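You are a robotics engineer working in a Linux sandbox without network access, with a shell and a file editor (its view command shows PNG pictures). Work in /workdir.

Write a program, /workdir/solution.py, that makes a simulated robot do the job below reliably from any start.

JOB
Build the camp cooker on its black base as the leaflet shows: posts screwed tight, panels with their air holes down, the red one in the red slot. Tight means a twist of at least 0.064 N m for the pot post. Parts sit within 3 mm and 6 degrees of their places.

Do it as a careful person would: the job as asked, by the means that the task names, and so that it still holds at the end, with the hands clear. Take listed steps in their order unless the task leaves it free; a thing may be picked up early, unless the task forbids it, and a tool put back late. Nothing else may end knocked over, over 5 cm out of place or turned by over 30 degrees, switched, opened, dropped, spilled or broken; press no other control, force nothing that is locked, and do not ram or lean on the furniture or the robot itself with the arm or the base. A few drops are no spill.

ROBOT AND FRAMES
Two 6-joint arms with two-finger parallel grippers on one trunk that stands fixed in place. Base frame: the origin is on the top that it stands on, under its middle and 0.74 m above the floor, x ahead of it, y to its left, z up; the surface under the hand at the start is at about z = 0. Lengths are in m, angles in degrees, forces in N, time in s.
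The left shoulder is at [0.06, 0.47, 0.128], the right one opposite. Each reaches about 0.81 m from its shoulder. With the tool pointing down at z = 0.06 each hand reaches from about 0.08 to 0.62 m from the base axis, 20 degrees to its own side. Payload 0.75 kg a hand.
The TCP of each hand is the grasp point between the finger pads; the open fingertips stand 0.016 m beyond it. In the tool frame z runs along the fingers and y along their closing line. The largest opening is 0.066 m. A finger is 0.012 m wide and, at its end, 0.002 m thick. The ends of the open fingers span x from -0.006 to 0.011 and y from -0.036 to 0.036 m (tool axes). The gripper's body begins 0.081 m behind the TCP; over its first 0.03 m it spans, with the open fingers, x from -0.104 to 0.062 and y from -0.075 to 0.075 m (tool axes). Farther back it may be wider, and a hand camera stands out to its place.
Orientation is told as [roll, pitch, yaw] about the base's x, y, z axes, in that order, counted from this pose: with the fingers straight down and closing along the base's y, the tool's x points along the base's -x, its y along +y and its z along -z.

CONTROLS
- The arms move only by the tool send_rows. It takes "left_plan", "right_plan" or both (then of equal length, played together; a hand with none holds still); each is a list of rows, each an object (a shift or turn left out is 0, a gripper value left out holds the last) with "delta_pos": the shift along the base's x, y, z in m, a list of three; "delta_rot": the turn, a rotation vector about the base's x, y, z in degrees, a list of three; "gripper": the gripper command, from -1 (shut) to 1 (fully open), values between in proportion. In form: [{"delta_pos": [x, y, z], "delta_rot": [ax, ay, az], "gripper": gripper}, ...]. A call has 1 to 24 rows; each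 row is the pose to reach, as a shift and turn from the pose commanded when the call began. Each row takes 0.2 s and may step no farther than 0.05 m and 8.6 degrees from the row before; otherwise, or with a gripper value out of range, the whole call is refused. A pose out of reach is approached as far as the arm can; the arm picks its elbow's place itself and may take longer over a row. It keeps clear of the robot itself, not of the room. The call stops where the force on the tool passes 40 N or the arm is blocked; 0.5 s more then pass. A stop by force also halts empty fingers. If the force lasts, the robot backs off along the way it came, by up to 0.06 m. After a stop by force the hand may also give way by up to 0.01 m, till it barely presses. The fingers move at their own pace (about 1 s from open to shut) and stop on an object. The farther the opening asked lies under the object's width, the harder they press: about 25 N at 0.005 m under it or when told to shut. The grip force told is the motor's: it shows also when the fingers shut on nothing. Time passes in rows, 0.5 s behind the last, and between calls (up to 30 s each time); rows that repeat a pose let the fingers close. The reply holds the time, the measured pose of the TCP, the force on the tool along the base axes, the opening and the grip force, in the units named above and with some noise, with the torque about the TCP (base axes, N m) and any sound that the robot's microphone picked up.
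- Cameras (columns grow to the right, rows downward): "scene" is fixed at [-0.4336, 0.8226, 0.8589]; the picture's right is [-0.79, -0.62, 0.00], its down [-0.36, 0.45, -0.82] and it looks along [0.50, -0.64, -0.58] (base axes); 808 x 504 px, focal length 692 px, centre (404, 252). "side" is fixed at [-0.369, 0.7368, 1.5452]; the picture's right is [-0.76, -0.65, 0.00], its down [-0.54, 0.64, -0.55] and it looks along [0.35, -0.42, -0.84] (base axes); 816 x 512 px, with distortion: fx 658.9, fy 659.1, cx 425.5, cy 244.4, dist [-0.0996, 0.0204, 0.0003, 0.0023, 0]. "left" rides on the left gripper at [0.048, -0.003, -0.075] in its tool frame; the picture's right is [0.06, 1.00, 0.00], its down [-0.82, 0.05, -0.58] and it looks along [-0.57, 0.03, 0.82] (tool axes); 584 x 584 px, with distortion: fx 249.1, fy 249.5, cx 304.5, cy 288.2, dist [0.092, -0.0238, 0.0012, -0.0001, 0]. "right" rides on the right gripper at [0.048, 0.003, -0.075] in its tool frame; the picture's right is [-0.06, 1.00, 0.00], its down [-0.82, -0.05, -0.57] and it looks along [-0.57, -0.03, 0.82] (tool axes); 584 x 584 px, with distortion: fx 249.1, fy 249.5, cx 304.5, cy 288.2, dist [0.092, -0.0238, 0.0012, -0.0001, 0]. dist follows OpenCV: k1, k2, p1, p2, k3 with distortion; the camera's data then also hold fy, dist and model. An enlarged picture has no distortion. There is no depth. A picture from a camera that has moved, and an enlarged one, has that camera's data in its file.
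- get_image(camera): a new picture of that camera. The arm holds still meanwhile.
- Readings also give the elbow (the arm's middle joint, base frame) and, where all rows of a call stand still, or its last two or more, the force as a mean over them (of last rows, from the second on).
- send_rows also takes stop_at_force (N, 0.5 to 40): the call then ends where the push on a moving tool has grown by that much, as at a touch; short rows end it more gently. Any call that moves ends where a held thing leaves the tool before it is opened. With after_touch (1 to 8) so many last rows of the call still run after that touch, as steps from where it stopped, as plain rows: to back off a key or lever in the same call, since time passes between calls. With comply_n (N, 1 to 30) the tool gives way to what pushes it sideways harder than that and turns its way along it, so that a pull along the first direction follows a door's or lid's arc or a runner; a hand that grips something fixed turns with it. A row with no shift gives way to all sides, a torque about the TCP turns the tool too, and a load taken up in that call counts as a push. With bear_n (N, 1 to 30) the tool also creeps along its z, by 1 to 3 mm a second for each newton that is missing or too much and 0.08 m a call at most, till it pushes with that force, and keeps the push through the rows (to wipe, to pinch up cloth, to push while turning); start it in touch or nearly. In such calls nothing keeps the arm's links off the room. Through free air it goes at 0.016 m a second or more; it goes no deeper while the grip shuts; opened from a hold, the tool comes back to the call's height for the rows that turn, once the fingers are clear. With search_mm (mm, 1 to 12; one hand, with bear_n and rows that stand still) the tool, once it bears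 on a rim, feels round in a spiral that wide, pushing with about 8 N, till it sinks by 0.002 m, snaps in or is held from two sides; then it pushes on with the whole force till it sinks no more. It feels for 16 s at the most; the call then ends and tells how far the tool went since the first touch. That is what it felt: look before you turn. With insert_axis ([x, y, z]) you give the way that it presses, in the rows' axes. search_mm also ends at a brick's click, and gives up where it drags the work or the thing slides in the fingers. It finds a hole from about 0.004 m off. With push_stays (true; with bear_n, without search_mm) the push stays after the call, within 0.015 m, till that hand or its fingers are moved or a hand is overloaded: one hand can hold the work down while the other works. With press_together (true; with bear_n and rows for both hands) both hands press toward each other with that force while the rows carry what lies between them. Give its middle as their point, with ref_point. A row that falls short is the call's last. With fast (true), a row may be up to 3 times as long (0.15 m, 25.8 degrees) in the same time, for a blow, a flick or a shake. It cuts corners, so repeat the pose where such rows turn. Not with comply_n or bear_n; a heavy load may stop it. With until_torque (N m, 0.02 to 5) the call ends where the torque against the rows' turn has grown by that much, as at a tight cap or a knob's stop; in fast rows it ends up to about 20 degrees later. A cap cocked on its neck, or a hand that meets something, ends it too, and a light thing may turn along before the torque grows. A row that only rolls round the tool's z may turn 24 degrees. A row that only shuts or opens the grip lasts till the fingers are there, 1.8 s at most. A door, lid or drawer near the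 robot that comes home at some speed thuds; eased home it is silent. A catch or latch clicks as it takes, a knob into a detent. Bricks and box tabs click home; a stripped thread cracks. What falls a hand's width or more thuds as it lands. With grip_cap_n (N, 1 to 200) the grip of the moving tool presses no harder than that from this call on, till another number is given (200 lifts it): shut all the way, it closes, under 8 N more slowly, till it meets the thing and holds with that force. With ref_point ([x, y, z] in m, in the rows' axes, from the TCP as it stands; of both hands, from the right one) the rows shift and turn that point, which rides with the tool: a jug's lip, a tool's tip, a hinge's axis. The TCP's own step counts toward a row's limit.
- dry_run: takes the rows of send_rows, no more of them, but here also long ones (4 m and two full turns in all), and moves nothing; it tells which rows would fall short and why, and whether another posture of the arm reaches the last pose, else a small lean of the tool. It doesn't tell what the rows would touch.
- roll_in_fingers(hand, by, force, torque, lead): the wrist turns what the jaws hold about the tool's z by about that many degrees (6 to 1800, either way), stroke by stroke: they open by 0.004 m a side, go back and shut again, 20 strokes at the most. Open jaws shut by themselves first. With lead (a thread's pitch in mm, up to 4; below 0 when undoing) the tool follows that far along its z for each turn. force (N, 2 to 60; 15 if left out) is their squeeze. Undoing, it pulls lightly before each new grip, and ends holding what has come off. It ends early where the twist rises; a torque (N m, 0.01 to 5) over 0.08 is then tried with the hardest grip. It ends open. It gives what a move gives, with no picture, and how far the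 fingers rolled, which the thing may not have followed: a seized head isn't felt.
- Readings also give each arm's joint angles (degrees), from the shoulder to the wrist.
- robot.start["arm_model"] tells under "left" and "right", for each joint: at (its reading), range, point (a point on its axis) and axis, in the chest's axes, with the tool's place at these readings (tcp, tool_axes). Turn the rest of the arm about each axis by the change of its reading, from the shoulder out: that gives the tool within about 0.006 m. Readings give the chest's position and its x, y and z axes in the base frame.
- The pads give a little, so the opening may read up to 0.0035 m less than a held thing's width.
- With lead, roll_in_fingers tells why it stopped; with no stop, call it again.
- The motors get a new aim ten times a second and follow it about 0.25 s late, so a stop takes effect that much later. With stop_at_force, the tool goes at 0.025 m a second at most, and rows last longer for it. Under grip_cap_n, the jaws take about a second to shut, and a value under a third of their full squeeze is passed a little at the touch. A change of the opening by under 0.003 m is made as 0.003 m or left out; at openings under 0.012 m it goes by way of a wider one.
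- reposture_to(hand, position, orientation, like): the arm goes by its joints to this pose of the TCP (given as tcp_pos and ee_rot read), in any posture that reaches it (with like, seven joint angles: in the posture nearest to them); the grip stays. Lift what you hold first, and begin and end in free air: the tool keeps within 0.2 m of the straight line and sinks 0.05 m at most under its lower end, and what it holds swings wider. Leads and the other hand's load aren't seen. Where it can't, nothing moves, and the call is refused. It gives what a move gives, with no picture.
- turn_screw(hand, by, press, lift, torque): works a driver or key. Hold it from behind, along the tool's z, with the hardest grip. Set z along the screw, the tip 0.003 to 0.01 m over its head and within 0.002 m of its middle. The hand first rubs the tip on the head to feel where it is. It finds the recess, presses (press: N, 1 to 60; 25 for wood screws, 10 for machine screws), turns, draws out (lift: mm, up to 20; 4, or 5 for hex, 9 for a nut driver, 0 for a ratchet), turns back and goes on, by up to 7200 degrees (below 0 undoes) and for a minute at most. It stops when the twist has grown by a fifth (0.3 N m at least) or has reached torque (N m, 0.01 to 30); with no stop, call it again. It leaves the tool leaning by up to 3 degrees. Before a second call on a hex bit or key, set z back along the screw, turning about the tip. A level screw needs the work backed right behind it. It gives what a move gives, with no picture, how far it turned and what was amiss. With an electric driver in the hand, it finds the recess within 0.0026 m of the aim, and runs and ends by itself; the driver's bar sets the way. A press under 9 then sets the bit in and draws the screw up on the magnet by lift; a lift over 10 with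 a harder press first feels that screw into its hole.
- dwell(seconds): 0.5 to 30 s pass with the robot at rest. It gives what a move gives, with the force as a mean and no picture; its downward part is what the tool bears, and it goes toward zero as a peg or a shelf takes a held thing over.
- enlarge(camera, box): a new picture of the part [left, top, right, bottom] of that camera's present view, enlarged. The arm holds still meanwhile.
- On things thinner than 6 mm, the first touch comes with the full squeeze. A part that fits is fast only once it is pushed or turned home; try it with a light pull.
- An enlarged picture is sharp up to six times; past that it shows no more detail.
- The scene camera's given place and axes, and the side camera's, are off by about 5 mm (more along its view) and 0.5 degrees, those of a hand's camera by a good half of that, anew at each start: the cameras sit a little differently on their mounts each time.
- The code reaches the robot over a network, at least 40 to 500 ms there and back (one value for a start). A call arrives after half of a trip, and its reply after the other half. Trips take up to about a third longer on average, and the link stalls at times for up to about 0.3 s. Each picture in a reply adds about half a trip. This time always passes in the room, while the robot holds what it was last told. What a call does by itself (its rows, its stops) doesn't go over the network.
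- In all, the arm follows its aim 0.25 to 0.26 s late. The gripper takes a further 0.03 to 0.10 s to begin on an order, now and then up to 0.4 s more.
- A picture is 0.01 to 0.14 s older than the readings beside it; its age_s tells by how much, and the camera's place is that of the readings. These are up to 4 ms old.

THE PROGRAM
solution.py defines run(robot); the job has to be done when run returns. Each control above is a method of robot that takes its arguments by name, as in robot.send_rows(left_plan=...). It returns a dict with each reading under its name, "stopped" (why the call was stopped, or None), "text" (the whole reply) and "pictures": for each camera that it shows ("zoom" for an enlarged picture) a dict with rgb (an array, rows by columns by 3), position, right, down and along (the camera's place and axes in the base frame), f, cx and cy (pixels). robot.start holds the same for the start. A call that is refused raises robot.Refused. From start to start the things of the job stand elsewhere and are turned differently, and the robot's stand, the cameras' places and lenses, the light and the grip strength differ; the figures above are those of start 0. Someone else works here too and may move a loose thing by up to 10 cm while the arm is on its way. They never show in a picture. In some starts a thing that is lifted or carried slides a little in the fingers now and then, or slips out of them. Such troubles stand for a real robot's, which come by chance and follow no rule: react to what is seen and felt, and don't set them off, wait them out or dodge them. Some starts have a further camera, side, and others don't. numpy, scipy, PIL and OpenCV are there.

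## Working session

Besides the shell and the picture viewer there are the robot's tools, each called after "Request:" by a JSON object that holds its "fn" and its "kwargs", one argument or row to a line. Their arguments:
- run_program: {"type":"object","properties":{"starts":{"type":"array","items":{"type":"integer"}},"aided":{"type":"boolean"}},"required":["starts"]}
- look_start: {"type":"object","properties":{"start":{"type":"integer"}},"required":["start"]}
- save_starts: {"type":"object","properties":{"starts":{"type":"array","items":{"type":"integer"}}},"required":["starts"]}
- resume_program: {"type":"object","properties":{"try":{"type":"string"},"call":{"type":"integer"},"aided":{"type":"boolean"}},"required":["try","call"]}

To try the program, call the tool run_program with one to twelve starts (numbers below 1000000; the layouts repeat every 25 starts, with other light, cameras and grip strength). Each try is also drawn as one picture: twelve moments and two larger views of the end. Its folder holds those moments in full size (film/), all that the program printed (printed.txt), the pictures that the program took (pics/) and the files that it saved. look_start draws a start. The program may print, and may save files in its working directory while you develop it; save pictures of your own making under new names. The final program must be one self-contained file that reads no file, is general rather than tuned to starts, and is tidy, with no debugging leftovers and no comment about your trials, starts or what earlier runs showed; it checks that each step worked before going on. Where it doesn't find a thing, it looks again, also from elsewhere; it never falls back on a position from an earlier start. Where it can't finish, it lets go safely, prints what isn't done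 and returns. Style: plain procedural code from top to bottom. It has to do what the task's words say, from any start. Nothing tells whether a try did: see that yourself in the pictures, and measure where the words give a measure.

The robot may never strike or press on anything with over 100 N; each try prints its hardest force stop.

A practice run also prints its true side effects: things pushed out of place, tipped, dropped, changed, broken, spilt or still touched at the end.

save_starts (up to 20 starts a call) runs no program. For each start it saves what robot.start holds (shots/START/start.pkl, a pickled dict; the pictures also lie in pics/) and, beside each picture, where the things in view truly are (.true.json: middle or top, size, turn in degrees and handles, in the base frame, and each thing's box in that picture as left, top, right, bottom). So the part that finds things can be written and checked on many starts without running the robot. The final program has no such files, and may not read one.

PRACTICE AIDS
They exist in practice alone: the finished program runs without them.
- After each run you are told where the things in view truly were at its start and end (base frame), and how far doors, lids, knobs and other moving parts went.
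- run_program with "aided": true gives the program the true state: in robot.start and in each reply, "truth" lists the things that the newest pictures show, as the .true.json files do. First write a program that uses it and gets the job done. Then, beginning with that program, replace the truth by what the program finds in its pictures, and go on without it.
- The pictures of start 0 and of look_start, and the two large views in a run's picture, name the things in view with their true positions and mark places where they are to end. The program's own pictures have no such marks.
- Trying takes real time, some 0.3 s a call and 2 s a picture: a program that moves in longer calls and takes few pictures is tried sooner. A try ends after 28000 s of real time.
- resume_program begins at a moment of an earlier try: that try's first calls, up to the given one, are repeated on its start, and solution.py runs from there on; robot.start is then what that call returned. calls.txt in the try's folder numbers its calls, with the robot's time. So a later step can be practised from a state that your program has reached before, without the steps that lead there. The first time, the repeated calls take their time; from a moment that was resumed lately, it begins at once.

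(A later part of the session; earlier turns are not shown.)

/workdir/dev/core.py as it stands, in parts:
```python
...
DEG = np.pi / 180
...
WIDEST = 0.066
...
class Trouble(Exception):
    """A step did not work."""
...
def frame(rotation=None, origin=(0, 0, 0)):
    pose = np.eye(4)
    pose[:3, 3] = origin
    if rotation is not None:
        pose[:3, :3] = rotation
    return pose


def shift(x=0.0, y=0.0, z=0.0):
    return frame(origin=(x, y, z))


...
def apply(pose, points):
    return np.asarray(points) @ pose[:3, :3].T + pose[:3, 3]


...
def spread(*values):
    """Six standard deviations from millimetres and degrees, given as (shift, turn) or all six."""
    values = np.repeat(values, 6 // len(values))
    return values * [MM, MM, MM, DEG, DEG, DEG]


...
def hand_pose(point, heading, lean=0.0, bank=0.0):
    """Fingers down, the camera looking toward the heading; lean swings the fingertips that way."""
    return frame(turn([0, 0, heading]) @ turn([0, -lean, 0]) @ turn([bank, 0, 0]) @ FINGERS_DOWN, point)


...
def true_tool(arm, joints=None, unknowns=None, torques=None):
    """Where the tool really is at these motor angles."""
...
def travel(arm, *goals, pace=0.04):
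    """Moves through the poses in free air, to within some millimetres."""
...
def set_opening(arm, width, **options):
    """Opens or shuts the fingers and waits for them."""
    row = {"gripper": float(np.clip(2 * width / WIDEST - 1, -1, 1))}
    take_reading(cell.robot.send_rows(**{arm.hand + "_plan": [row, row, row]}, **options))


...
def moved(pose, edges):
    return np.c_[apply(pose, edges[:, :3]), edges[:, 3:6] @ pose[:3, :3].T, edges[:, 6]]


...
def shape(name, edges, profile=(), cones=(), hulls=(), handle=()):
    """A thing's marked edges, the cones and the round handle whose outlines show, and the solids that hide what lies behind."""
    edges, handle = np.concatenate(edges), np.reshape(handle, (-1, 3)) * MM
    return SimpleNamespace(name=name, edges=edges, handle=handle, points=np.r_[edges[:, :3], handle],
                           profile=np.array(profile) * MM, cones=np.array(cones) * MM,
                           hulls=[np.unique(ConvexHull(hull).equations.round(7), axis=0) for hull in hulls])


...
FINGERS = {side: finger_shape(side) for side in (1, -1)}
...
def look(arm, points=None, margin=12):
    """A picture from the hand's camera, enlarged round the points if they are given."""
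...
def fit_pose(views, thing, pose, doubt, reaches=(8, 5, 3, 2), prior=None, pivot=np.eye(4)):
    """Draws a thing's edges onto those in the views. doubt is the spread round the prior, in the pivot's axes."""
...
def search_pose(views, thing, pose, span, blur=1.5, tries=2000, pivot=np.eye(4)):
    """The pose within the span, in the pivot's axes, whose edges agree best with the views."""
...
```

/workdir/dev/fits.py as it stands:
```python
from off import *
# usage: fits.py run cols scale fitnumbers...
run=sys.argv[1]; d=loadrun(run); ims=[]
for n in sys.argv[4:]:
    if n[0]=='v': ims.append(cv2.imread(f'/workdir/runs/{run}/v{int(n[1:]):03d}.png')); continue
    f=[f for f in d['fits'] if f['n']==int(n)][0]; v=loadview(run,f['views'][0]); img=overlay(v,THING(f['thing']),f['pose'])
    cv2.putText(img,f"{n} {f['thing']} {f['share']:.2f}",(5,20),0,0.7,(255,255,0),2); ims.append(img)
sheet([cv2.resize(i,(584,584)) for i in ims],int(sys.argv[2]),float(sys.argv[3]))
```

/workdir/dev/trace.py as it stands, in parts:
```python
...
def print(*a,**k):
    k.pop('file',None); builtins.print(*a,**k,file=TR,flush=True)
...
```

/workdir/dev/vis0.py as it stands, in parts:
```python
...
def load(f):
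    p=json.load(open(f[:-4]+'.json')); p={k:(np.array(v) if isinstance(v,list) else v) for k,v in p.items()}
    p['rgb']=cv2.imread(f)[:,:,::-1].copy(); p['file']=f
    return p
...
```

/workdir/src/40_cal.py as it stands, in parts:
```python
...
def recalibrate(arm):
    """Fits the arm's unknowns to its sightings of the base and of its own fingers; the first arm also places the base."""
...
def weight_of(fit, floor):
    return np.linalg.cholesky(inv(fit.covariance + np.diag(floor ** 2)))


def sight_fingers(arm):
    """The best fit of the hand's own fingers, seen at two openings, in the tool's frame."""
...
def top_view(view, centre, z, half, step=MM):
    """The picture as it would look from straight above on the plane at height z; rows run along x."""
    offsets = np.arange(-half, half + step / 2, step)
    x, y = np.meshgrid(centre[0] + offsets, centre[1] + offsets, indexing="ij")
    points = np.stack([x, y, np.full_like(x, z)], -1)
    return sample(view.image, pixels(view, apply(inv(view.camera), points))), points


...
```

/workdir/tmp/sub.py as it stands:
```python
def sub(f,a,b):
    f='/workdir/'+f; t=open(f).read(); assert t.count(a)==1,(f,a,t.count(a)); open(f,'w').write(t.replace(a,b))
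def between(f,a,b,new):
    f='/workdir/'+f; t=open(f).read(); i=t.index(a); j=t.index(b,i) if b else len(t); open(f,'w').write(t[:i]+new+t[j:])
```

```bash
cd /workdir/tmp && cat > e1.py <<'E'
from sub import *
between('src/40_cal.py','def calibrate_mount(arm):','def top_view(','''def sight_fingers(arm):
    """The best fit of the hand's own fingers, seen at two openings, in the tool's frame."""
    views, results = [], []
    for width in (0.03, WIDEST):
        set_opening(arm, width)
        set_opening(arm, width)
        view = look(arm, apply(true_tool(arm), [(0, y, z) for y in (-0.04, 0.04) for z in (-0.015, 0.03)]))
        view.camera = arm.mount
        views.append((view, shape("finger", [moved(shift(y=side * width / 2), FINGERS[side].edges) for side in (1, -1)])))
    for (first, outline), blur in itertools.product(views, (2.5, 1.5)):
        pose, total = search_pose([first], outline, np.eye(4), spread(10, 7, 14, 0, 0, 0), blur, 5000), 0
        for view, fingers in views:
            fit = fit_pose([view], fingers, pose, spread(3, 0.25), prior=np.eye(4))
            pose, total = fit.pose, total + fit.share
        results.append((total, fit))
    return max(results, key=lambda result: result[0])[1]


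def calibrate_mount(arm):
    """Finds how the camera sits on the hand; where the fingers show badly it tries against another background."""
    side = np.sign(arm.shoulder[1])
    for x, y in ((0.25, 0.2), (0.38, 0.2), (0.3, 0.36)):
        fit = sight_fingers(arm)
        if fit.share > 0.75:
            arm.mount_seen = SimpleNamespace(pose=fit.pose, weight=weight_of(fit, spread(0.15, 0.02)))
            return recalibrate(arm)
        travel(arm, hand_pose((x, y * side, 0.22), -side * 30 * DEG))
    raise Trouble("the %s camera does not show its fingers" % arm.hand)


''')
E
python3 e1.py; cd ..; grep -n -E "^==|pan|RECOVER|FAILED|\[[0-9]+ send" runs/037_start215/trace.txt | sed -n 1,70p | cut -c1-220
```

```text
1:== calibrating the right arm c0 t0
17:== calibrating the left arm c34 t61
33:== finding the parts c67 t120
82:      fit45 c67 v[13, 27, 16] pan share 0.83 n 232 at [ 143.76 -125.16   -1.19] tilt 0.5 d [-0.13  0.6  -0.18  0.05 -0.34  0.  ]
83:   examine pan False 0.61 [143.8 -125.2 -1.2]
84:      fit46 c67 v[14, 15, 13] pan share 0.16 n 63 at [ 368.98 -171.28    4.64] tilt 23.1 d [-1.53  0.    0.45  1.43  0.68  0.51]
85:   examine pan False 0.12 [369.0 -171.3 4.6]
86:      fit47 c67 v[28, 29, 27] pan share 0.35 n 135 at [378.36 188.53  -2.58] tilt 13.4 d [ 0.87  0.24 -1.79  2.25 -1.42 -0.63]
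87:   examine pan False 0.14 [378.4 188.5 -2.6]
88:      fit48 c67 v[28, 27, 13] pan share 0.27 n 99 at [376.76  69.29  -0.05] tilt 13.1 d [-2.16 -0.15  2.82 -0.93 -0.1  -0.21]
89:   examine pan False 0.15 [376.8 69.3 -0.1]
90:      fit49 c67 v[15, 14, 16] pan share 0.30 n 104 at [ 449.99 -271.12    0.28] tilt 1.7 d [ 0.34  0.78 -0.05  0.42  0.64 -0.01]
91:   examine pan False 0.16 [450.0 -271.1 0.3]
92:      fit50 c67 v[29, 28, 30] pan share 0.38 n 162 at [443.55 250.22  -3.55] tilt 5.7 d [ 1.27  0.01 -0.84 -1.06 -3.16  0.09]
93:   examine pan False 0.13 [443.5 250.2 -3.5]
122:      fit65 c67 v[29, 28, 30] tall panel share 0.90 n 235 at [389.49 243.21   9.03] tilt 2.8 d [-0.58  1.94 -0.24  1.37  0.36 -0.17]
123:   examine tall panel False 0.39 [389.5 243.2 9.0]
124:      fit66 c67 v[28, 29, 30] tall panel share 0.97 n 206 at [390.5  197.97   9.15] tilt 3.0 d [-1.29  0.63 -3.58  0.79  1.47  2.27]
125:   examine tall panel False 0.38 [390.5 198.0 9.1]
126:      fit67 c67 v[28, 29, 27] tall panel share 0.93 n 159 at [391.23 155.28   8.99] tilt 1.5 d [ 0.18 -0.57 -0.14 -0.46 -0.1   0.25]
127:   examine tall panel False 0.43 [391.2 155.3 9.0]
128:      fit68 c67 v[27, 13, 28] tall panel share 0.49 n 87 at [170.03  91.46  10.32] tilt 7.7 d [-2.14  0.26 -2.1  -0.56  1.48  0.15]
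129:   examine tall panel False 0.12 [170.0 91.5 10.3]
130:      fit69 c67 v[13, 27, 14] tall panel share 0.56 n 95 at [177.72 -89.36   8.33] tilt 6.6 d [ 1.01 -8.74 -0.26 -6.63 -0.15 -0.83]
131:   examine tall panel False 0.08 [177.7 -89.4 8.3]
132:      fit70 c67 v[29, 28, 30] tall panel share 0.46 n 42 at [422.42 343.33   7.05] tilt 1.0 d [-2.86 -0.53 -3.77 -0.04  2.44 -0.03]
133:   examine tall panel False 0.09 [422.4 343.3 7.0]
134:      fit71 c67 v[28, 29, 30] tall panel share 0.96 n 205 at [390.44 198.02   9.13] tilt 2.9 d [-0.75 -1.99 -0.01 -1.29  0.26  0.06]
135:   examine tall panel True 0.56 [390.4 198.0 9.1]
136:      fit72 c67 v[28, 27, 29] tall panel share 0.37 n 75 at [390.55 104.73  10.84] tilt 7.8 d [-0.05 -1.5   0.22 -0.91 -0.47 -0.29]
137:   examine tall panel True 0.00 [390.6 104.7 10.8]
138:      fit73 c67 v[29, 28, 30] tall panel share 0.87 n 161 at [387.66 280.34  10.05] tilt 8.2 d [-1.22 -1.83  0.58 -1.53  0.63 -0.2 ]
139:   examine tall panel False 0.40 [387.7 280.3 10.1]
140:      fit74 c67 v[29, 28, 30] tall panel share 0.91 n 237 at [389.49 243.29   9.05] tilt 2.8 d [-0.69 -1.31  0.01 -0.89  0.62 -0.24]
141:   examine tall panel True 0.58 [389.5 243.3 9.1]
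142:      fit75 c67 v[13, 16, 27] tall panel share 0.00 n 0 at [  91.72 -125.77    7.9 ] tilt 3.7 d [-0.  0. -0.  0.  0.  0.]
143:   examine tall panel False 0.02 [91.7 -125.8 7.9]
144:      fit76 c67 v[29, 28, 30] tall panel share 0.87 n 162 at [387.79 280.3   10.03] tilt 8.2 d [-2.2  -1.34 -0.07 -1.1   1.53 -0.39]
145:   examine tall panel True 0.60 [387.8 280.3 10.0]
146:      fit77 c67 v[28, 29, 27] tall panel share 0.52 n 64 at [440.29 123.11   5.65] tilt 2.8 d [ 0.64 -1.29 -1.82  0.33  1.41 -0.72]
147:   examine tall panel False 0.09 [440.3 123.1 5.7]
148:      fit78 c67 v[29, 30, 28] tall panel share 0.93 n 82 at [390.77 340.25   9.48] tilt 2.7 d [ 2.58  2.47 -0.77  1.49 -1.92 -0.01]
149:   examine tall panel True 0.60 [390.8 340.2 9.5]
150:      fit79 c67 v[27, 30, 13] tall panel share 0.09 n 9 at [ 85.74 126.81  13.97] tilt 2.6 d [-1.2  -0.07  0.71  0.48  0.07  0.43]
151:   examine tall panel False 0.08 [85.7 126.8 14.0]
152:      fit80 c67 v[28, 27, 29] red panel share 0.84 n 162 at [391.5  113.97   8.81] tilt 8.0 d [ 1.6   0.39 -0.81  0.94 -0.8   1.04]
153:   examine red panel True 0.40 [391.5 114.0 8.8]
154:      fit81 c67 v[29, 30, 13] red panel share 0.08 n 13 at [384.71 384.18  12.3 ] tilt 9.5 d [-0.9  -1.11 -0.89 -0.17 -0.32  0.22]
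155:   examine red panel True 0.00 [384.7 384.2 12.3]
156:      fit82 c67 v[27, 13, 28] red panel share 0.49 n 106 at [173.5   59.47   7.73] tilt 6.5 d [ 0.5  -0.85 -1.17  0.54 -1.54  2.23]
157:   examine red panel False 0.00 [173.5 59.5 7.7]
158:      fit83 c67 v[28, 27, 29] red panel share 0.83 n 159 at [391.47 113.89   8.84] tilt 7.9 d [ 1.    1.57 -0.25  2.48 -0.3   0.94]
159:   examine red panel False 0.26 [391.5 113.9 8.8]
160:      fit84 c67 v[28, 14, 29] red panel share 0.60 n 103 at [471.78  74.36  11.72] tilt 15.2 d [ 2.74 -3.15 -0.14 -4.3  -2.61  0.45]
161:   examine red panel False 0.00 [471.8 74.4 11.7]
162:      fit85 c67 v[13, 27, 14] red panel share 0.40 n 95 at [176.68 -40.13   7.73] tilt 5.6 d [ 0.    0.53  0.98  1.25  1.02 -0.16]
163:   examine red panel False 0.00 [176.7 -40.1 7.7]
164:      fit86 c67 v[15, 16, 27] red panel share 0.52 n 82 at [ 497.12 -473.71    8.46] tilt 7.4 d [-0.27 -0.18 -0.94 -0.86  1.02  3.05]
165:   examine red panel False 0.00 [497.1 -473.7 8.5]
166:      fit87 c67 v[15, 16, 27] red panel share 0.61 n 85 at [ 488.   -421.41   14.46] tilt 13.9 d [ 2.04 -1.88  1.99 -0.66 -5.07 -5.96]
167:   examine red panel False 0.00 [488.0 -421.4 14.5]
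169:== post at -120 degrees c67 t120
197:   TRUTH post [-0.5 -0.3 0.5] yaw -106.0 tilt 0 base [0.335, -0.055, 0.02] -90.0 panels []
200:== post at 0 degrees c89 t185
228:   TRUTH post [-0.0 0.0 0.5] yaw -59.0 tilt 0 base [0.335, -0.055, 0.02] -90.0 panels []
231:== post at 120 degrees c110 t220
269:   TRUTH post [-0.5 0.3 0.5] yaw -88.0 tilt 0 base [0.335, -0.055, 0.02] -90.0 panels []
272:== tightening the post at -120 degrees c135 t257
278:   TRUTH post [-0.5 -0.3 0.5] yaw -106.0 tilt 0 base [0.335, -0.055, 0.02] -90.0 panels []
309:   [169 send_rows] stopped in row 11 (right hand): the torque grew by the amount asked; the commanded pose is now the measured one []
```

```bash
cd /workdir; n=$(grep -n "^== pan" runs/037_start215/trace.txt | head -1 | cut -d: -f1); sed -n "$n,\$p" runs/037_start215/trace.txt | grep -v "^  File\|^    [a-z^~]" | head -70 | cut -c1-200; python3 - <<'E'
import pickle
d=pickle.load(open('/workdir/runs/037_start215/log.pkl','rb'))
for t in d['start']['truth']:
    if 'pan' in t['name'] and 'panel' not in t['name']: print(t)
E
```

```text
== pan c267 t526
 take pan c267 t526 right cost 14.1 at [143.8 -125.2 -1.2] grip [33.0 0.0 11.5] lean 0
   grip   c268 t528 18 -> 17.9 0.0N
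      fit146 c270 v[86] pan share 0.79 n 86 at [ 144.16 -125.02   -1.12] tilt 0.2 d [ 0.07 -0.18  0.47 -0.42  0.15  0.  ]
      fit147 c270 v[86] pan share 0.80 n 87 at [ 144.16 -125.01   -1.13] tilt 0.2 d [ 0.09 -0.16  0.5  -0.4  -0.55  0.  ]
      fit148 c270 v[86] pan share 0.79 n 86 at [ 144.16 -125.02   -1.12] tilt 0.2 d [ 0.03 -0.2   0.45 -0.58  0.22  0.  ]
      fit149 c272 v[87] pan share 0.86 n 89 at [ 144.32 -124.77   -1.11] tilt 0.2 d [-0.04 -0.24 -0.06 -0.81  0.16  0.  ]
   creep  c273 t537 off [-1.0 -0.1 4.5 -0.0 0.2 -0.2] z 24.9 F [-1.5 -3.7 16.0]
   settle c276 t540 off [-0.7 -0.2 4.5 0.3 -0.1 -0.0] z 24.8 F [-7.2 -10.2 35.7]
   [277 send_rows] stopped in row 1 (right hand): the force on the tool passed its limit at 43 N (the readings are from after the stop); the commanded pose is now the measured one []
   grip   c277 t541 0 -> 5.5 0.0N
the pan is not in the fingers
 RECOVER pan c278 t543 Lost('the pan is not in the fingers') open 5.7
   creep  c279 t544 off [2.0 -0.8 0.1 -0.1 -0.3 0.1] z 24.8 F [1.1 0.4 0.0]
   grip   c280 t546 22 -> 21.6 0.0N
 look_for pan c281 t548 [144.3 -124.8 -1.1]
   grip   c282 t549 66 -> 66.0 0.1N
      fit150 c288 v[88, 89, 90] pan share 0.73 n 319 at [ 145.49 -129.42  -17.29] tilt 7.9 d [-0.91 -0.1  -1.73  0.75  3.16 -0.45]
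   examine pan False 0.72 [145.5 -129.4 -17.3]
      fit151 c288 v[88, 89, 90] pan share 0.85 n 362 at [ 145.89 -128.35   -3.42] tilt 2.9 d [-0.24  0.22 -2.33  3.15 -0.64  0.04]
   examine pan False 0.69 [145.9 -128.4 -3.4]
      fit152 c288 v[88, 89, 90] pan share 0.24 n 101 at [206.52 -26.11  -1.08] tilt 6.1 d [ 0.89  1.13  1.82  0.47 -3.74  0.2 ]
   examine pan False 0.12 [206.5 -26.1 -1.1]
      fit153 c288 v[90, 89, 88] pan share 0.22 n 85 at [ 147.37 -192.93    7.43] tilt 5.8 d [ 0.61 -0.05 -0.76 -1.57  1.74 -0.24]
   examine pan False 0.13 [147.4 -192.9 7.4]
      fit154 c288 v[88, 89, 90] pan share 0.26 n 109 at [133.43 -64.18  12.84] tilt 10.2 d [ 0.13 -0.21  2.18  1.7  -1.64 -0.31]
   examine pan False 0.14 [133.4 -64.2 12.8]
      fit155 c288 v[88, 89, 90] pan share 0.19 n 66 at [ 285.35 -164.77    1.55] tilt 16.0 d [-0.57  0.65 -0.11 -0.05 -1.31  0.01]
   examine pan False 0.13 [285.4 -164.8 1.6]
      fit156 c288 v[88, 89, 90] pan share 0.21 n 91 at [ 206.19 -101.12   -3.61] tilt 11.6 d [ 0.24 -2.1   0.47 -3.37  1.1   0.16]
   examine pan False 0.11 [206.2 -101.1 -3.6]
   found [145.5 -129.4 -17.3] tilt 8
 take pan c288 t558 right cost 14.2 at [145.5 -129.4 -17.3] grip [33.0 0.0 11.5] lean 0
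   grip   c289 t563 18 -> 18.2 0.0N
      fit157 c291 v[91] pan share 0.34 n 31 at [ 145.16 -124.31  -19.01] tilt 3.2 d [ 0.03  0.15 -0.7   0.09 -0.35  0.01]
      fit158 c291 v[91] pan share 0.34 n 31 at [ 147.33 -127.47  -16.89] tilt 9.3 d [ 0.44 -0.52  0.2  -1.46 -0.94  0.03]
      fit159 c291 v[91] pan share 0.37 n 34 at [ 147.44 -127.2   -16.8 ] tilt 8.8 d [ 0.41 -0.41  0.17 -0.52 -1.96  0.22]
the pan is not where it was
 RECOVER pan c291 t567 Lost('the pan is not where it was') open 18.2
   grip   c292 t569 34 -> 34.3 0.2N
 look_for pan c293 t571 [145.5 -129.4 -17.3]
   grip   c294 t573 66 -> 66.0 0.0N
      fit160 c300 v[92, 93, 94] pan share 0.66 n 279 at [ 146.01 -129.88  -15.36] tilt 9.6 d [ 0.26 -1.19  1.89 -5.28 -1.51  0.31]
   examine pan False 0.71 [146.0 -129.9 -15.4]
      fit161 c300 v[92, 93, 94] pan share 0.84 n 358 at [ 145.95 -128.26   -3.08] tilt 3.7 d [ 0.11 -0.71 -2.56 -1.48 -1.75 -0.12]
   examine pan False 0.69 [146.0 -128.3 -3.1]
      fit162 c300 v[92, 93, 94] pan share 0.26 n 111 at [209.36 -25.48  -6.08] tilt 8.4 d [ 1.63  2.06 -0.47 -0.32 -4.18 -0.15]
   examine pan False 0.13 [209.4 -25.5 -6.1]
      fit163 c300 v[92, 93, 94] pan share 0.23 n 95 at [136.04 -63.43  20.22] tilt 6.8 d [-0.6  -0.55  1.33 -3.24 -1.53 -0.32]
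   examine pan False 0.12 [136.0 -63.4 20.2]
      fit164 c300 v[93, 92, 94] pan share 0.21 n 84 at [ 146.13 -191.64   15.82] tilt 5.9 d [ 0.61  0.57  0.45 -0.38 -0.22 -0.01]
   examine pan False 0.13 [146.1 -191.6 15.8]
      fit165 c300 v[92, 93] pan share 0.08 n 20 at [ 278.95 -198.44   10.09] tilt 10.6 d [-0.38  1.94 -0.3   0.8   0.44 -0.07]
   examine pan False 0.07 [279.0 -198.4 10.1]
      fit166 c300 v[92, 93, 94] pan share 0.22 n 71 at [208.66  29.53  11.26] tilt 14.9 d [ 0.68 -2.28 -0.1  -0.41 -0.02 -0.05]
   examine pan False 0.08 [208.7 29.5 11.3]
   found [146.0 -129.9 -15.4] tilt 10
 take pan c300 t582 right cost 14.2 at [146.0 -129.9 -15.4] grip [33.0 0.0 11.5] lean 0
   grip   c301 t586 18 -> 17.4 0.0N
      fit167 c303 v[95] pan share 0.34 n 29 at [ 144.85 -126.45  -15.7 ] tilt 4.8 d [ 0.04  0.09  0.44  0.34  0.52 -0.05]
      fit168 c303 v[95] pan share 0.41 n 36 at [ 146.33 -126.24  -19.28] tilt 5.2 d [-0.2   0.55 -1.46  1.2  -0.17  0.05]
      fit169 c303 v[95] pan share 0.38 n 32 at [ 144.04 -127.82  -12.07] tilt 7.3 d [-0.18 -0.02 -0.17 -0.31  0.15  0.  ]
the pan is not where it was
 RECOVER pan c303 t590 Lost('the pan is not where it was') open 17.4
   grip   c304 t592 33 -> 33.5 0.0N
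 look_for pan c305 t594 [146.0 -129.9 -15.4]
   grip   c306 t596 66 -> 65.5 0.1N
      fit170 c312 v[96, 97, 98] pan share 0.71 n 301 at [ 145.37 -129.9   -15.71] tilt 10.0 d [-0.42 -0.41  1.43 -0.25  1.19 -0.2 ]
   examine pan False 0.72 [145.4 -129.9 -15.7]
      fit171 c312 v[96, 98, 97] pan share 0.86 n 370 at [ 145.64 -128.38   -3.3 ] tilt 3.2 d [ 0.69 -0.5   0.66 -0.99 -2.51 -0.15]
{'name': 'priming pan', 'centre': [0.15, -0.129, 0.008], 'size': [0.067, 0.067, 0.016], 'yaw': 76.0, 'tilt': 0, 'foot_top_z': [0.0, 0.016]}
```

```bash
cd /workdir; python3 dev/fits.py 037_start215 2 0.85 149 150 151 v13; python3 - <<'E'
import pickle,glob,json
d=pickle.load(open('/workdir/runs/037_start215/log.pkl','rb'))
for t in d['start']['truth']:
    if 'panel' not in t['name'] and 'post' not in t['name']: print(t)
E
ls shots | head -50
```

```text
{'name': 'priming pan', 'centre': [0.15, -0.129, 0.008], 'size': [0.067, 0.067, 0.016], 'yaw': 76.0, 'tilt': 0, 'foot_top_z': [0.0, 0.016]}
{'name': 'red can stove', 'centre': [0.43, -0.22, 0.032], 'size': [0.058, 0.058, 0.045], 'yaw': -90.0, 'tilt': 0, 'foot_top_z': [0.009, 0.054]}
{'name': 'copper filler cover', 'centre': [0.34, -0.22, 0.018], 'size': [0.037, 0.037, 0.017], 'yaw': -90.0, 'tilt': 0, 'foot_top_z': [0.009, 0.026]}
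{'name': 'pot ring', 'centre': [0.223, -0.368, 0.02], 'size': [0.112, 0.112, 0.022], 'yaw': -25.0, 'tilt': 0, 'foot_top_z': [0.009, 0.031]}
{'name': 'blue brew pot', 'centre': [0.41, -0.359, 0.044], 'size': [0.111, 0.082, 0.07], 'yaw': -90.0, 'tilt': 0, 'foot_top_z': [0.009, 0.079]}
{'name': 'blue brew lid', 'centre': [0.158, 0.277, 0.02], 'size': [0.086, 0.086, 0.03], 'yaw': -98.0, 'tilt': 9, 'foot_top_z': [-0.002, 0.042]}
{'name': 'cooker base', 'centre': [0.335, -0.055, 0.02], 'size': [0.208, 0.18, 0.022], 'yaw': -90.0, 'tilt': 0, 'foot_top_z': [0.009, 0.031]}
0
1
10
11
12
13
14
15
16
17
18
19
2
20
21
22
23
24
3
4
5
6
7
8
9
```

View /workdir/tmp/m.png

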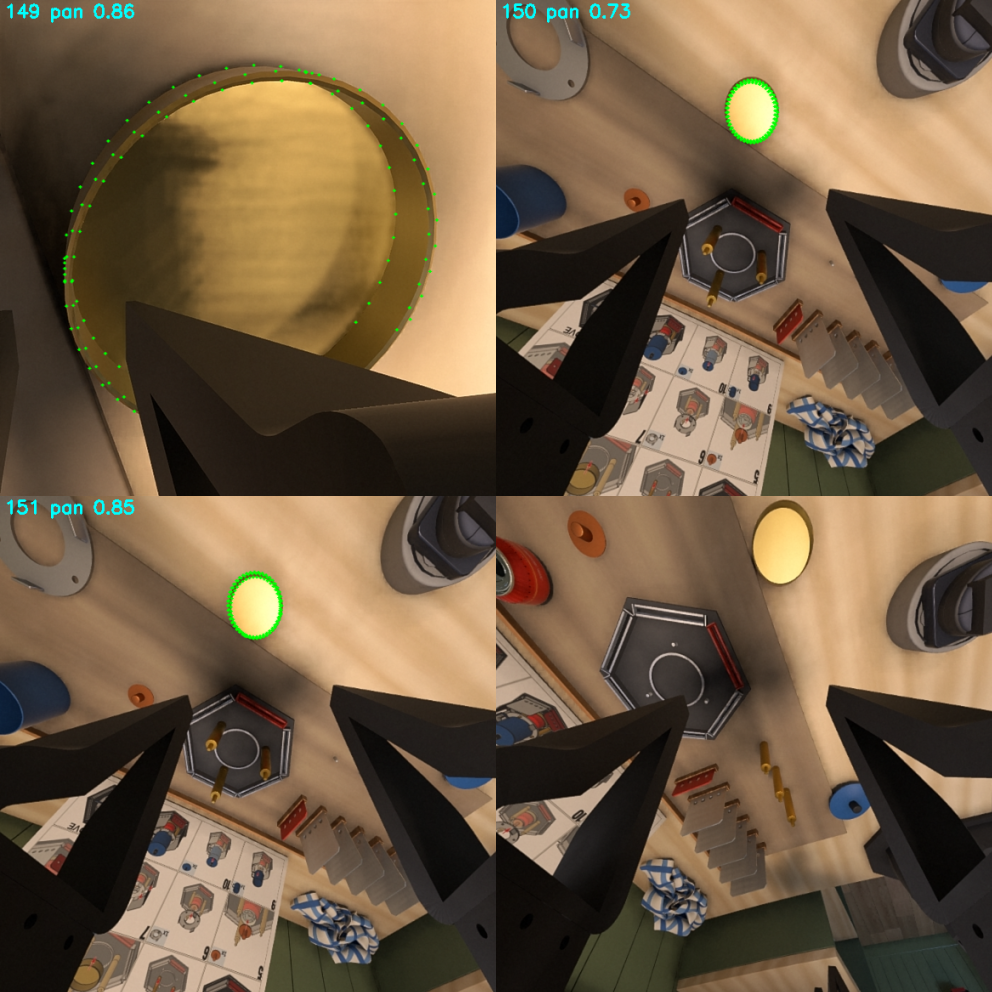

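```bash
cd /workdir; python3 - <<'E'
import json,glob
for s in range(25):
    seen={}
    for f in glob.glob(f'shots/{s}/pics/*.true.json'):
        d=json.load(open(f)); T=d if isinstance(d,list) else d.get('things',d)
        for t in T: seen[(t['name'],tuple(t['centre']))]=t
    low=[(t['name'][-8:],t['centre'][:2],t['tilt']) for t in seen.values() if t.get('foot_top_z',[1])[0]<0.006]
    print(s,low)
E
n=$(grep -n "^== pot" runs/037_start209/trace.txt | head -1 | cut -d: -f1); sed -n "$n,\$p" runs/037_start209/trace.txt | grep -v "^  File\|^    [a-z^~]" | head -75 | cut -c1-190
```

```text
0 [('ming pan', [0.163, -0.089], 10)]
1 [('ming pan', [0.143, -0.043], 0)]
2 [('ming pan', [0.164, -0.205], 10), ('brew lid', [0.175, 0.337], 12)]
3 []
4 []
5 [('ming pan', [0.173, -0.096], 12), ('pot ring', [0.16, -0.241], 7)]
6 [('ming pan', [0.178, -0.029], 14)]
7 [('ming pan', [0.173, -0.008], 12), ('brew lid', [0.181, 0.258], 14)]
8 [('brew lid', [0.198, 0.372], 13)]
9 [('ming pan', [0.159, -0.032], 9)]
10 [('ming pan', [0.172, -0.196], 12), ('brew lid', [0.255, 0.371], 14)]
11 [('ming pan', [0.178, -0.161], 14), ('brew lid', [0.246, 0.375], 12)]
12 [('ming pan', [0.176, -0.087], 13), ('brew lid', [0.258, 0.373], 13)]
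13 [('brew lid', [0.231, 0.441], 9)]
14 [('ming pan', [0.183, -0.114], 16)]
15 [('ming pan', [0.15, -0.129], 0), ('brew lid', [0.158, 0.277], 9)]
16 [('ming pan', [0.175, -0.153], 13), ('brew lid', [0.157, 0.265], 8)]
17 [('ming pan', [0.171, -0.083], 12)]
18 [('ming pan', [0.163, -0.127], 10), ('pot ring', [0.177, -0.334], 8)]
19 [('brew lid', [0.234, 0.39], 9)]
20 [('ming pan', [0.182, -0.201], 16)]
21 [('ming pan', [0.164, -0.096], 10), ('brew lid', [0.165, 0.263], 10)]
22 [('ming pan', [0.173, -0.043], 12)]
23 [('ming pan', [0.177, 0.084], 14)]
24 [('ming pan', [0.17, -0.159], 11)]
== pot c745 t1214
 take pot c745 t1214 right cost 0.8 at [412.5 -339.6 7.8] grip [-20.1 -34.9 58.0] lean 0
   grip   c746 t1217 20 -> 21.6 0.0N
      fit343 c748 v[248] pot share 0.56 n 102 at [ 414.99 -335.99   10.9 ] tilt 3.5 d [-0.28  0.02  0.6  -0.18  0.22  0.12]
      fit344 c748 v[248] pot share 0.50 n 90 at [ 413.37 -335.58   10.49] tilt 3.3 d [ 1.27 -0.17  1.45 -0.13 -1.07 -0.34]
      fit345 c748 v[248] pot share 0.71 n 130 at [ 413.58 -338.29    9.43] tilt 1.2 d [-1.15 -2.04 -0.89 -1.93  0.96  0.38]
   creep  c749 t1224 off [-0.5 -0.2 -1.4 0.0 0.4 0.0] z 76.1 F [0.7 1.2 0.5]
   settle c749 t1224 off [-0.5 -0.2 -1.4 0.0 0.4 0.0] z 76.1 F [0.7 1.2 0.5]
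   grip   c750 t1226 0 -> 1.0 27.5N
   creep  c751 t1228 off [-1.3 -0.3 -2.0 0.0 0.3 -0.0] z 103.8 F [-0.9 -0.2 -2.7]
      fit346 c752 v[249] pot share 0.30 n 46 at [ 413.49 -339.54   36.86] tilt 1.6 d [ 1.08 -0.5  -0.95 -0.01 -1.18 -0.68]
      fit347 c752 v[249] pot share 0.81 n 120 at [ 411.45 -341.95   37.93] tilt 0.9 d [-0.96 -2.91  0.12 -0.55  0.89  2.9 ]
 put c752 t1228 [0.0 -0.0 84.0]
      fit348 c754 v[250] base share 0.92 n 100 at [333.92 -51.55   9.02] tilt 0.0 d [ 0.1  -0.09  0.06  0.   -0.04  0.06]
      fit349 c755 v[251] pot share 0.84 n 125 at [331.02 -52.94 131.99] tilt 0.3 d [-0.04  0.07 -0.01  0.06  0.02  0.11]
      fit350 c755 v[251] pot share 0.84 n 125 at [331.01 -52.94 132.  ] tilt 0.3 d [-0.04  0.07 -0.    0.06  0.02  0.11]
   creep  c756 t1235 off [1.4 1.6 -2.1 0.2 -0.1 -0.0] z 181.6 F [-0.2 0.7 -0.4]
   settle c758 t1237 off [-0.4 -0.5 -1.9 -0.3 0.3 -0.1] z 181.6 F [0.9 1.4 -0.9]
   creep  c759 t1238 off [1.1 0.8 2.2 0.3 -0.2 -0.1] z 173.9 F [3.3 4.3 0.5]
   off_seat beside 1.4 above 14.3 tilt 0.4
   creep  c760 t1240 off [1.3 1.3 2.8 0.5 -0.3 -0.1] z 160.5 F [3.3 3.6 0.5]
   off_seat beside 1.7 above 0.9 tilt 0.6
      fit351 c761 v[252] pot share 0.83 n 124 at [335.72 -49.73  93.91] tilt 0.6 d [ 0.04 -0.    0.04  0.   -0.03 -0.09]
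      fit352 c761 v[252] pot share 0.83 n 124 at [335.72 -49.73  93.91] tilt 0.6 d [ 0.04 -0.01  0.05 -0.   -0.03 -0.09]
   off_seat beside 1.9 above 0.9 tilt 0.6
   creep  c762 t1242 off [0.4 0.5 -0.3 0.3 -0.1 0.1] z 167.3 F [-1.6 -3.6 -1.9]
      fit353 c763 v[253] base share 0.92 n 90 at [333.74 -51.42   9.16] tilt 0.1 d [ 0.16 -0.02 -0.03  0.02 -0.05  0.04]
      fit354 c764 v[254] pot share 0.81 n 122 at [334.21 -50.72 100.79] tilt 0.3 d [-0.08  0.02 -0.04  0.01  0.07  0.1 ]
      fit355 c764 v[254] pot share 0.81 n 121 at [334.21 -50.72 100.78] tilt 0.3 d [-0.08  0.02 -0.04  0.01  0.07  0.09]
   creep  c765 t1244 off [1.3 0.5 2.0 0.3 -0.2 0.2] z 166.7 F [0.6 1.2 -1.2]
   settle c766 t1244 off [0.4 -0.1 -0.9 0.1 -0.0 0.2] z 163.9 F [0.7 1.0 -0.5]
   off_seat beside 0.5 above 4.1 tilt 0.1
   creep  c767 t1246 off [0.1 0.8 2.2 0.1 -0.2 -0.3] z 159.9 F [0.1 0.7 0.8]
   off_seat beside 1.0 above 0.1 tilt 0.2
      fit356 c768 v[255] pot share 0.81 n 121 at [334.   -50.4   93.56] tilt 0.2 d [ 0.02 -0.02  0.03 -0.02 -0.02 -0.02]
      fit357 c768 v[255] pot share 0.81 n 121 at [334.   -50.4   93.56] tilt 0.2 d [ 0.01 -0.02  0.04 -0.02 -0.02 -0.02]
   off_seat beside 1.0 above 0.4 tilt 0.2
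 release c768 t1246
   creep  c769 t1247 off [-0.4 0.1 0.9 -0.0 0.1 0.0] z 162.1 F [-2.2 -4.3 -2.4]
   grip   c770 t1249 14 -> 14.0 0.1N
   creep  c771 t1251 off [-1.1 -0.8 2.3 0.2 -0.0 -0.0] z 197.1 F [-2.7 -3.4 -1.6]
      fit358 c772 v[256] base share 0.97 n 116 at [333.87 -51.47   9.16] tilt 0.0 d [-0.07 -0.09 -0.33  0.02 -0.04  0.04]
      fit359 c773 v[257] pot share 0.88 n 157 at [334.06 -50.33  93.03] tilt 0.2 d [-0.35 -0.53 -0.07 -0.46  0.17 -0.11]
   off_seat beside 0.9 above -0.1 tilt 0.2
 seated True c773 t1251
   TRUTH pot [0.0 -13.0 0.0] yaw -91.0 tilt 0 base [0.335, -0.057, 0.02] -90.0 panels [0, 0, 0, 0, 0, 0]
   off_seat beside 0.9 above -0.1 tilt 0.2
## checkpoint 21 at call 773 clock 1251.2
== lid c773 t1251
 take lid c773 t1251 left cost 4.0 at [235.4 332.5 8.4] grip [0.0 0.0 23.0] lean 25
   grip   c775 t1257 36 -> 35.7 0.1N
      fit360 c778 v[258] lid share 0.91 n 123 at [235.89 332.34   8.31] tilt 0.0 d [ 0.01 -0.1  -0.09  0.07  0.05 -0.  ]
   creep  c779 t1267 off [-1.1 -0.3 -0.7 -0.2 0.1 -0.3] z 41.0 F [0.7 -0.6 0.6]
   settle c782 t1270 off [0.9 0.1 -0.9 0.1 0.0 0.4] z 40.7 F [0.0 2.7 5.4]
   grip   c783 t1272 0 -> 15.9 26.7N
   creep  c784 t1274 off [-1.8 1.2 -0.8 -0.0 -0.0 0.1] z 70.2 F [0.6 0.8 -2.6]
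      fit361 c785 v[259] lid share 0.61 n 66 at [234.58 332.86  37.64] tilt 0.8 d [ 0.02 -0.22  0.06 -0.65 -0.12  0.11]
      fit362 c785 v[259] lid share 0.79 n 84 at [234.38 332.5   37.82] tilt 0.1 d [-0.17 -0.58  0.24  0.01 -0.45  0.09]
      fit363 c785 v[259] lid share 0.79 n 84 at [234.38 332.5   37.83] tilt 0.1 d [-0.17 -0.58  0.24  0.01 -0.46  0.09]
 put c785 t1274 [0.0 0.6 146.8]
      fit364 c788 v[260] base share 0.97 n 39 at [333.42 -51.3    8.89] tilt 0.0 d [-0.12 -0.13 -0.06 -0.    0.   -0.02]
      fit365 c789 v[261] lid share 0.79 n 84 at [337.49 -46.64 182.24] tilt 0.5 d [-0.05  0.07  0.06 -0.02  0.02 -0.01]
      fit366 c789 v[261] lid share 0.79 n 84 at [337.49 -46.64 182.24] tilt 0.5 d [-0.05  0.07  0.06 -0.02  0.02 -0.01]
      fit367 c789 v[261] lid share 0.79 n 84 at [337.49 -46.64 182.24] tilt 0.5 d [-0.05  0.07  0.06 -0.02  0.01 -0.  ]
   creep  c790 t1284 off [-0.9 -1.5 -1.0 0.1 0.0 0.1] z 200.0 F [2.1 -4.8 0.8]
   settle c792 t1286 off [0.1 0.2 -0.2 0.2 -0.0 0.1] z 200.8 F [-0.4 0.7 -1.7]
   off_seat beside 0.2 above 12.8 tilt 0.2
   creep  c793 t1287 off [1.5 -0.8 9.3 -0.9 -0.6 0.1] z 195.3 F [1.5 -2.2 3.7]
   off_seat beside 1.9 above 7.3 tilt 1.1
      fit368 c794 v[262] lid share 0.79 n 84 at [335.1  -51.66 162.98] tilt 1.0 d [-0.01  0.02  0.04  0.02  0.05 -0.01]
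      fit369 c794 v[262] lid share 0.79 n 84 at [335.1  -51.66 162.98] tilt 1.0 d [-0.01  0.02  0.04  0.03  0.05 -0.01]
      fit370 c794 v[262] lid share 0.78 n 83 at [335.1  -51.66 162.98] tilt 1.0 d [-0.01  0.02  0.03  0.02  0.05 -0.01]
   off_seat beside 1.8 above 7.3 tilt 1.0
   creep  c795 t1289 off [0.7 -0.3 2.2 -0.4 -0.2 -0.2] z 206.2 F [-1.5 4.3 -0.9]
      fit371 c796 v[263] base share 0.97 n 39 at [333.04 -51.61   9.03] tilt 0.0 d [-0.02  0.15  0.33 -0.01  0.    0.04]
```

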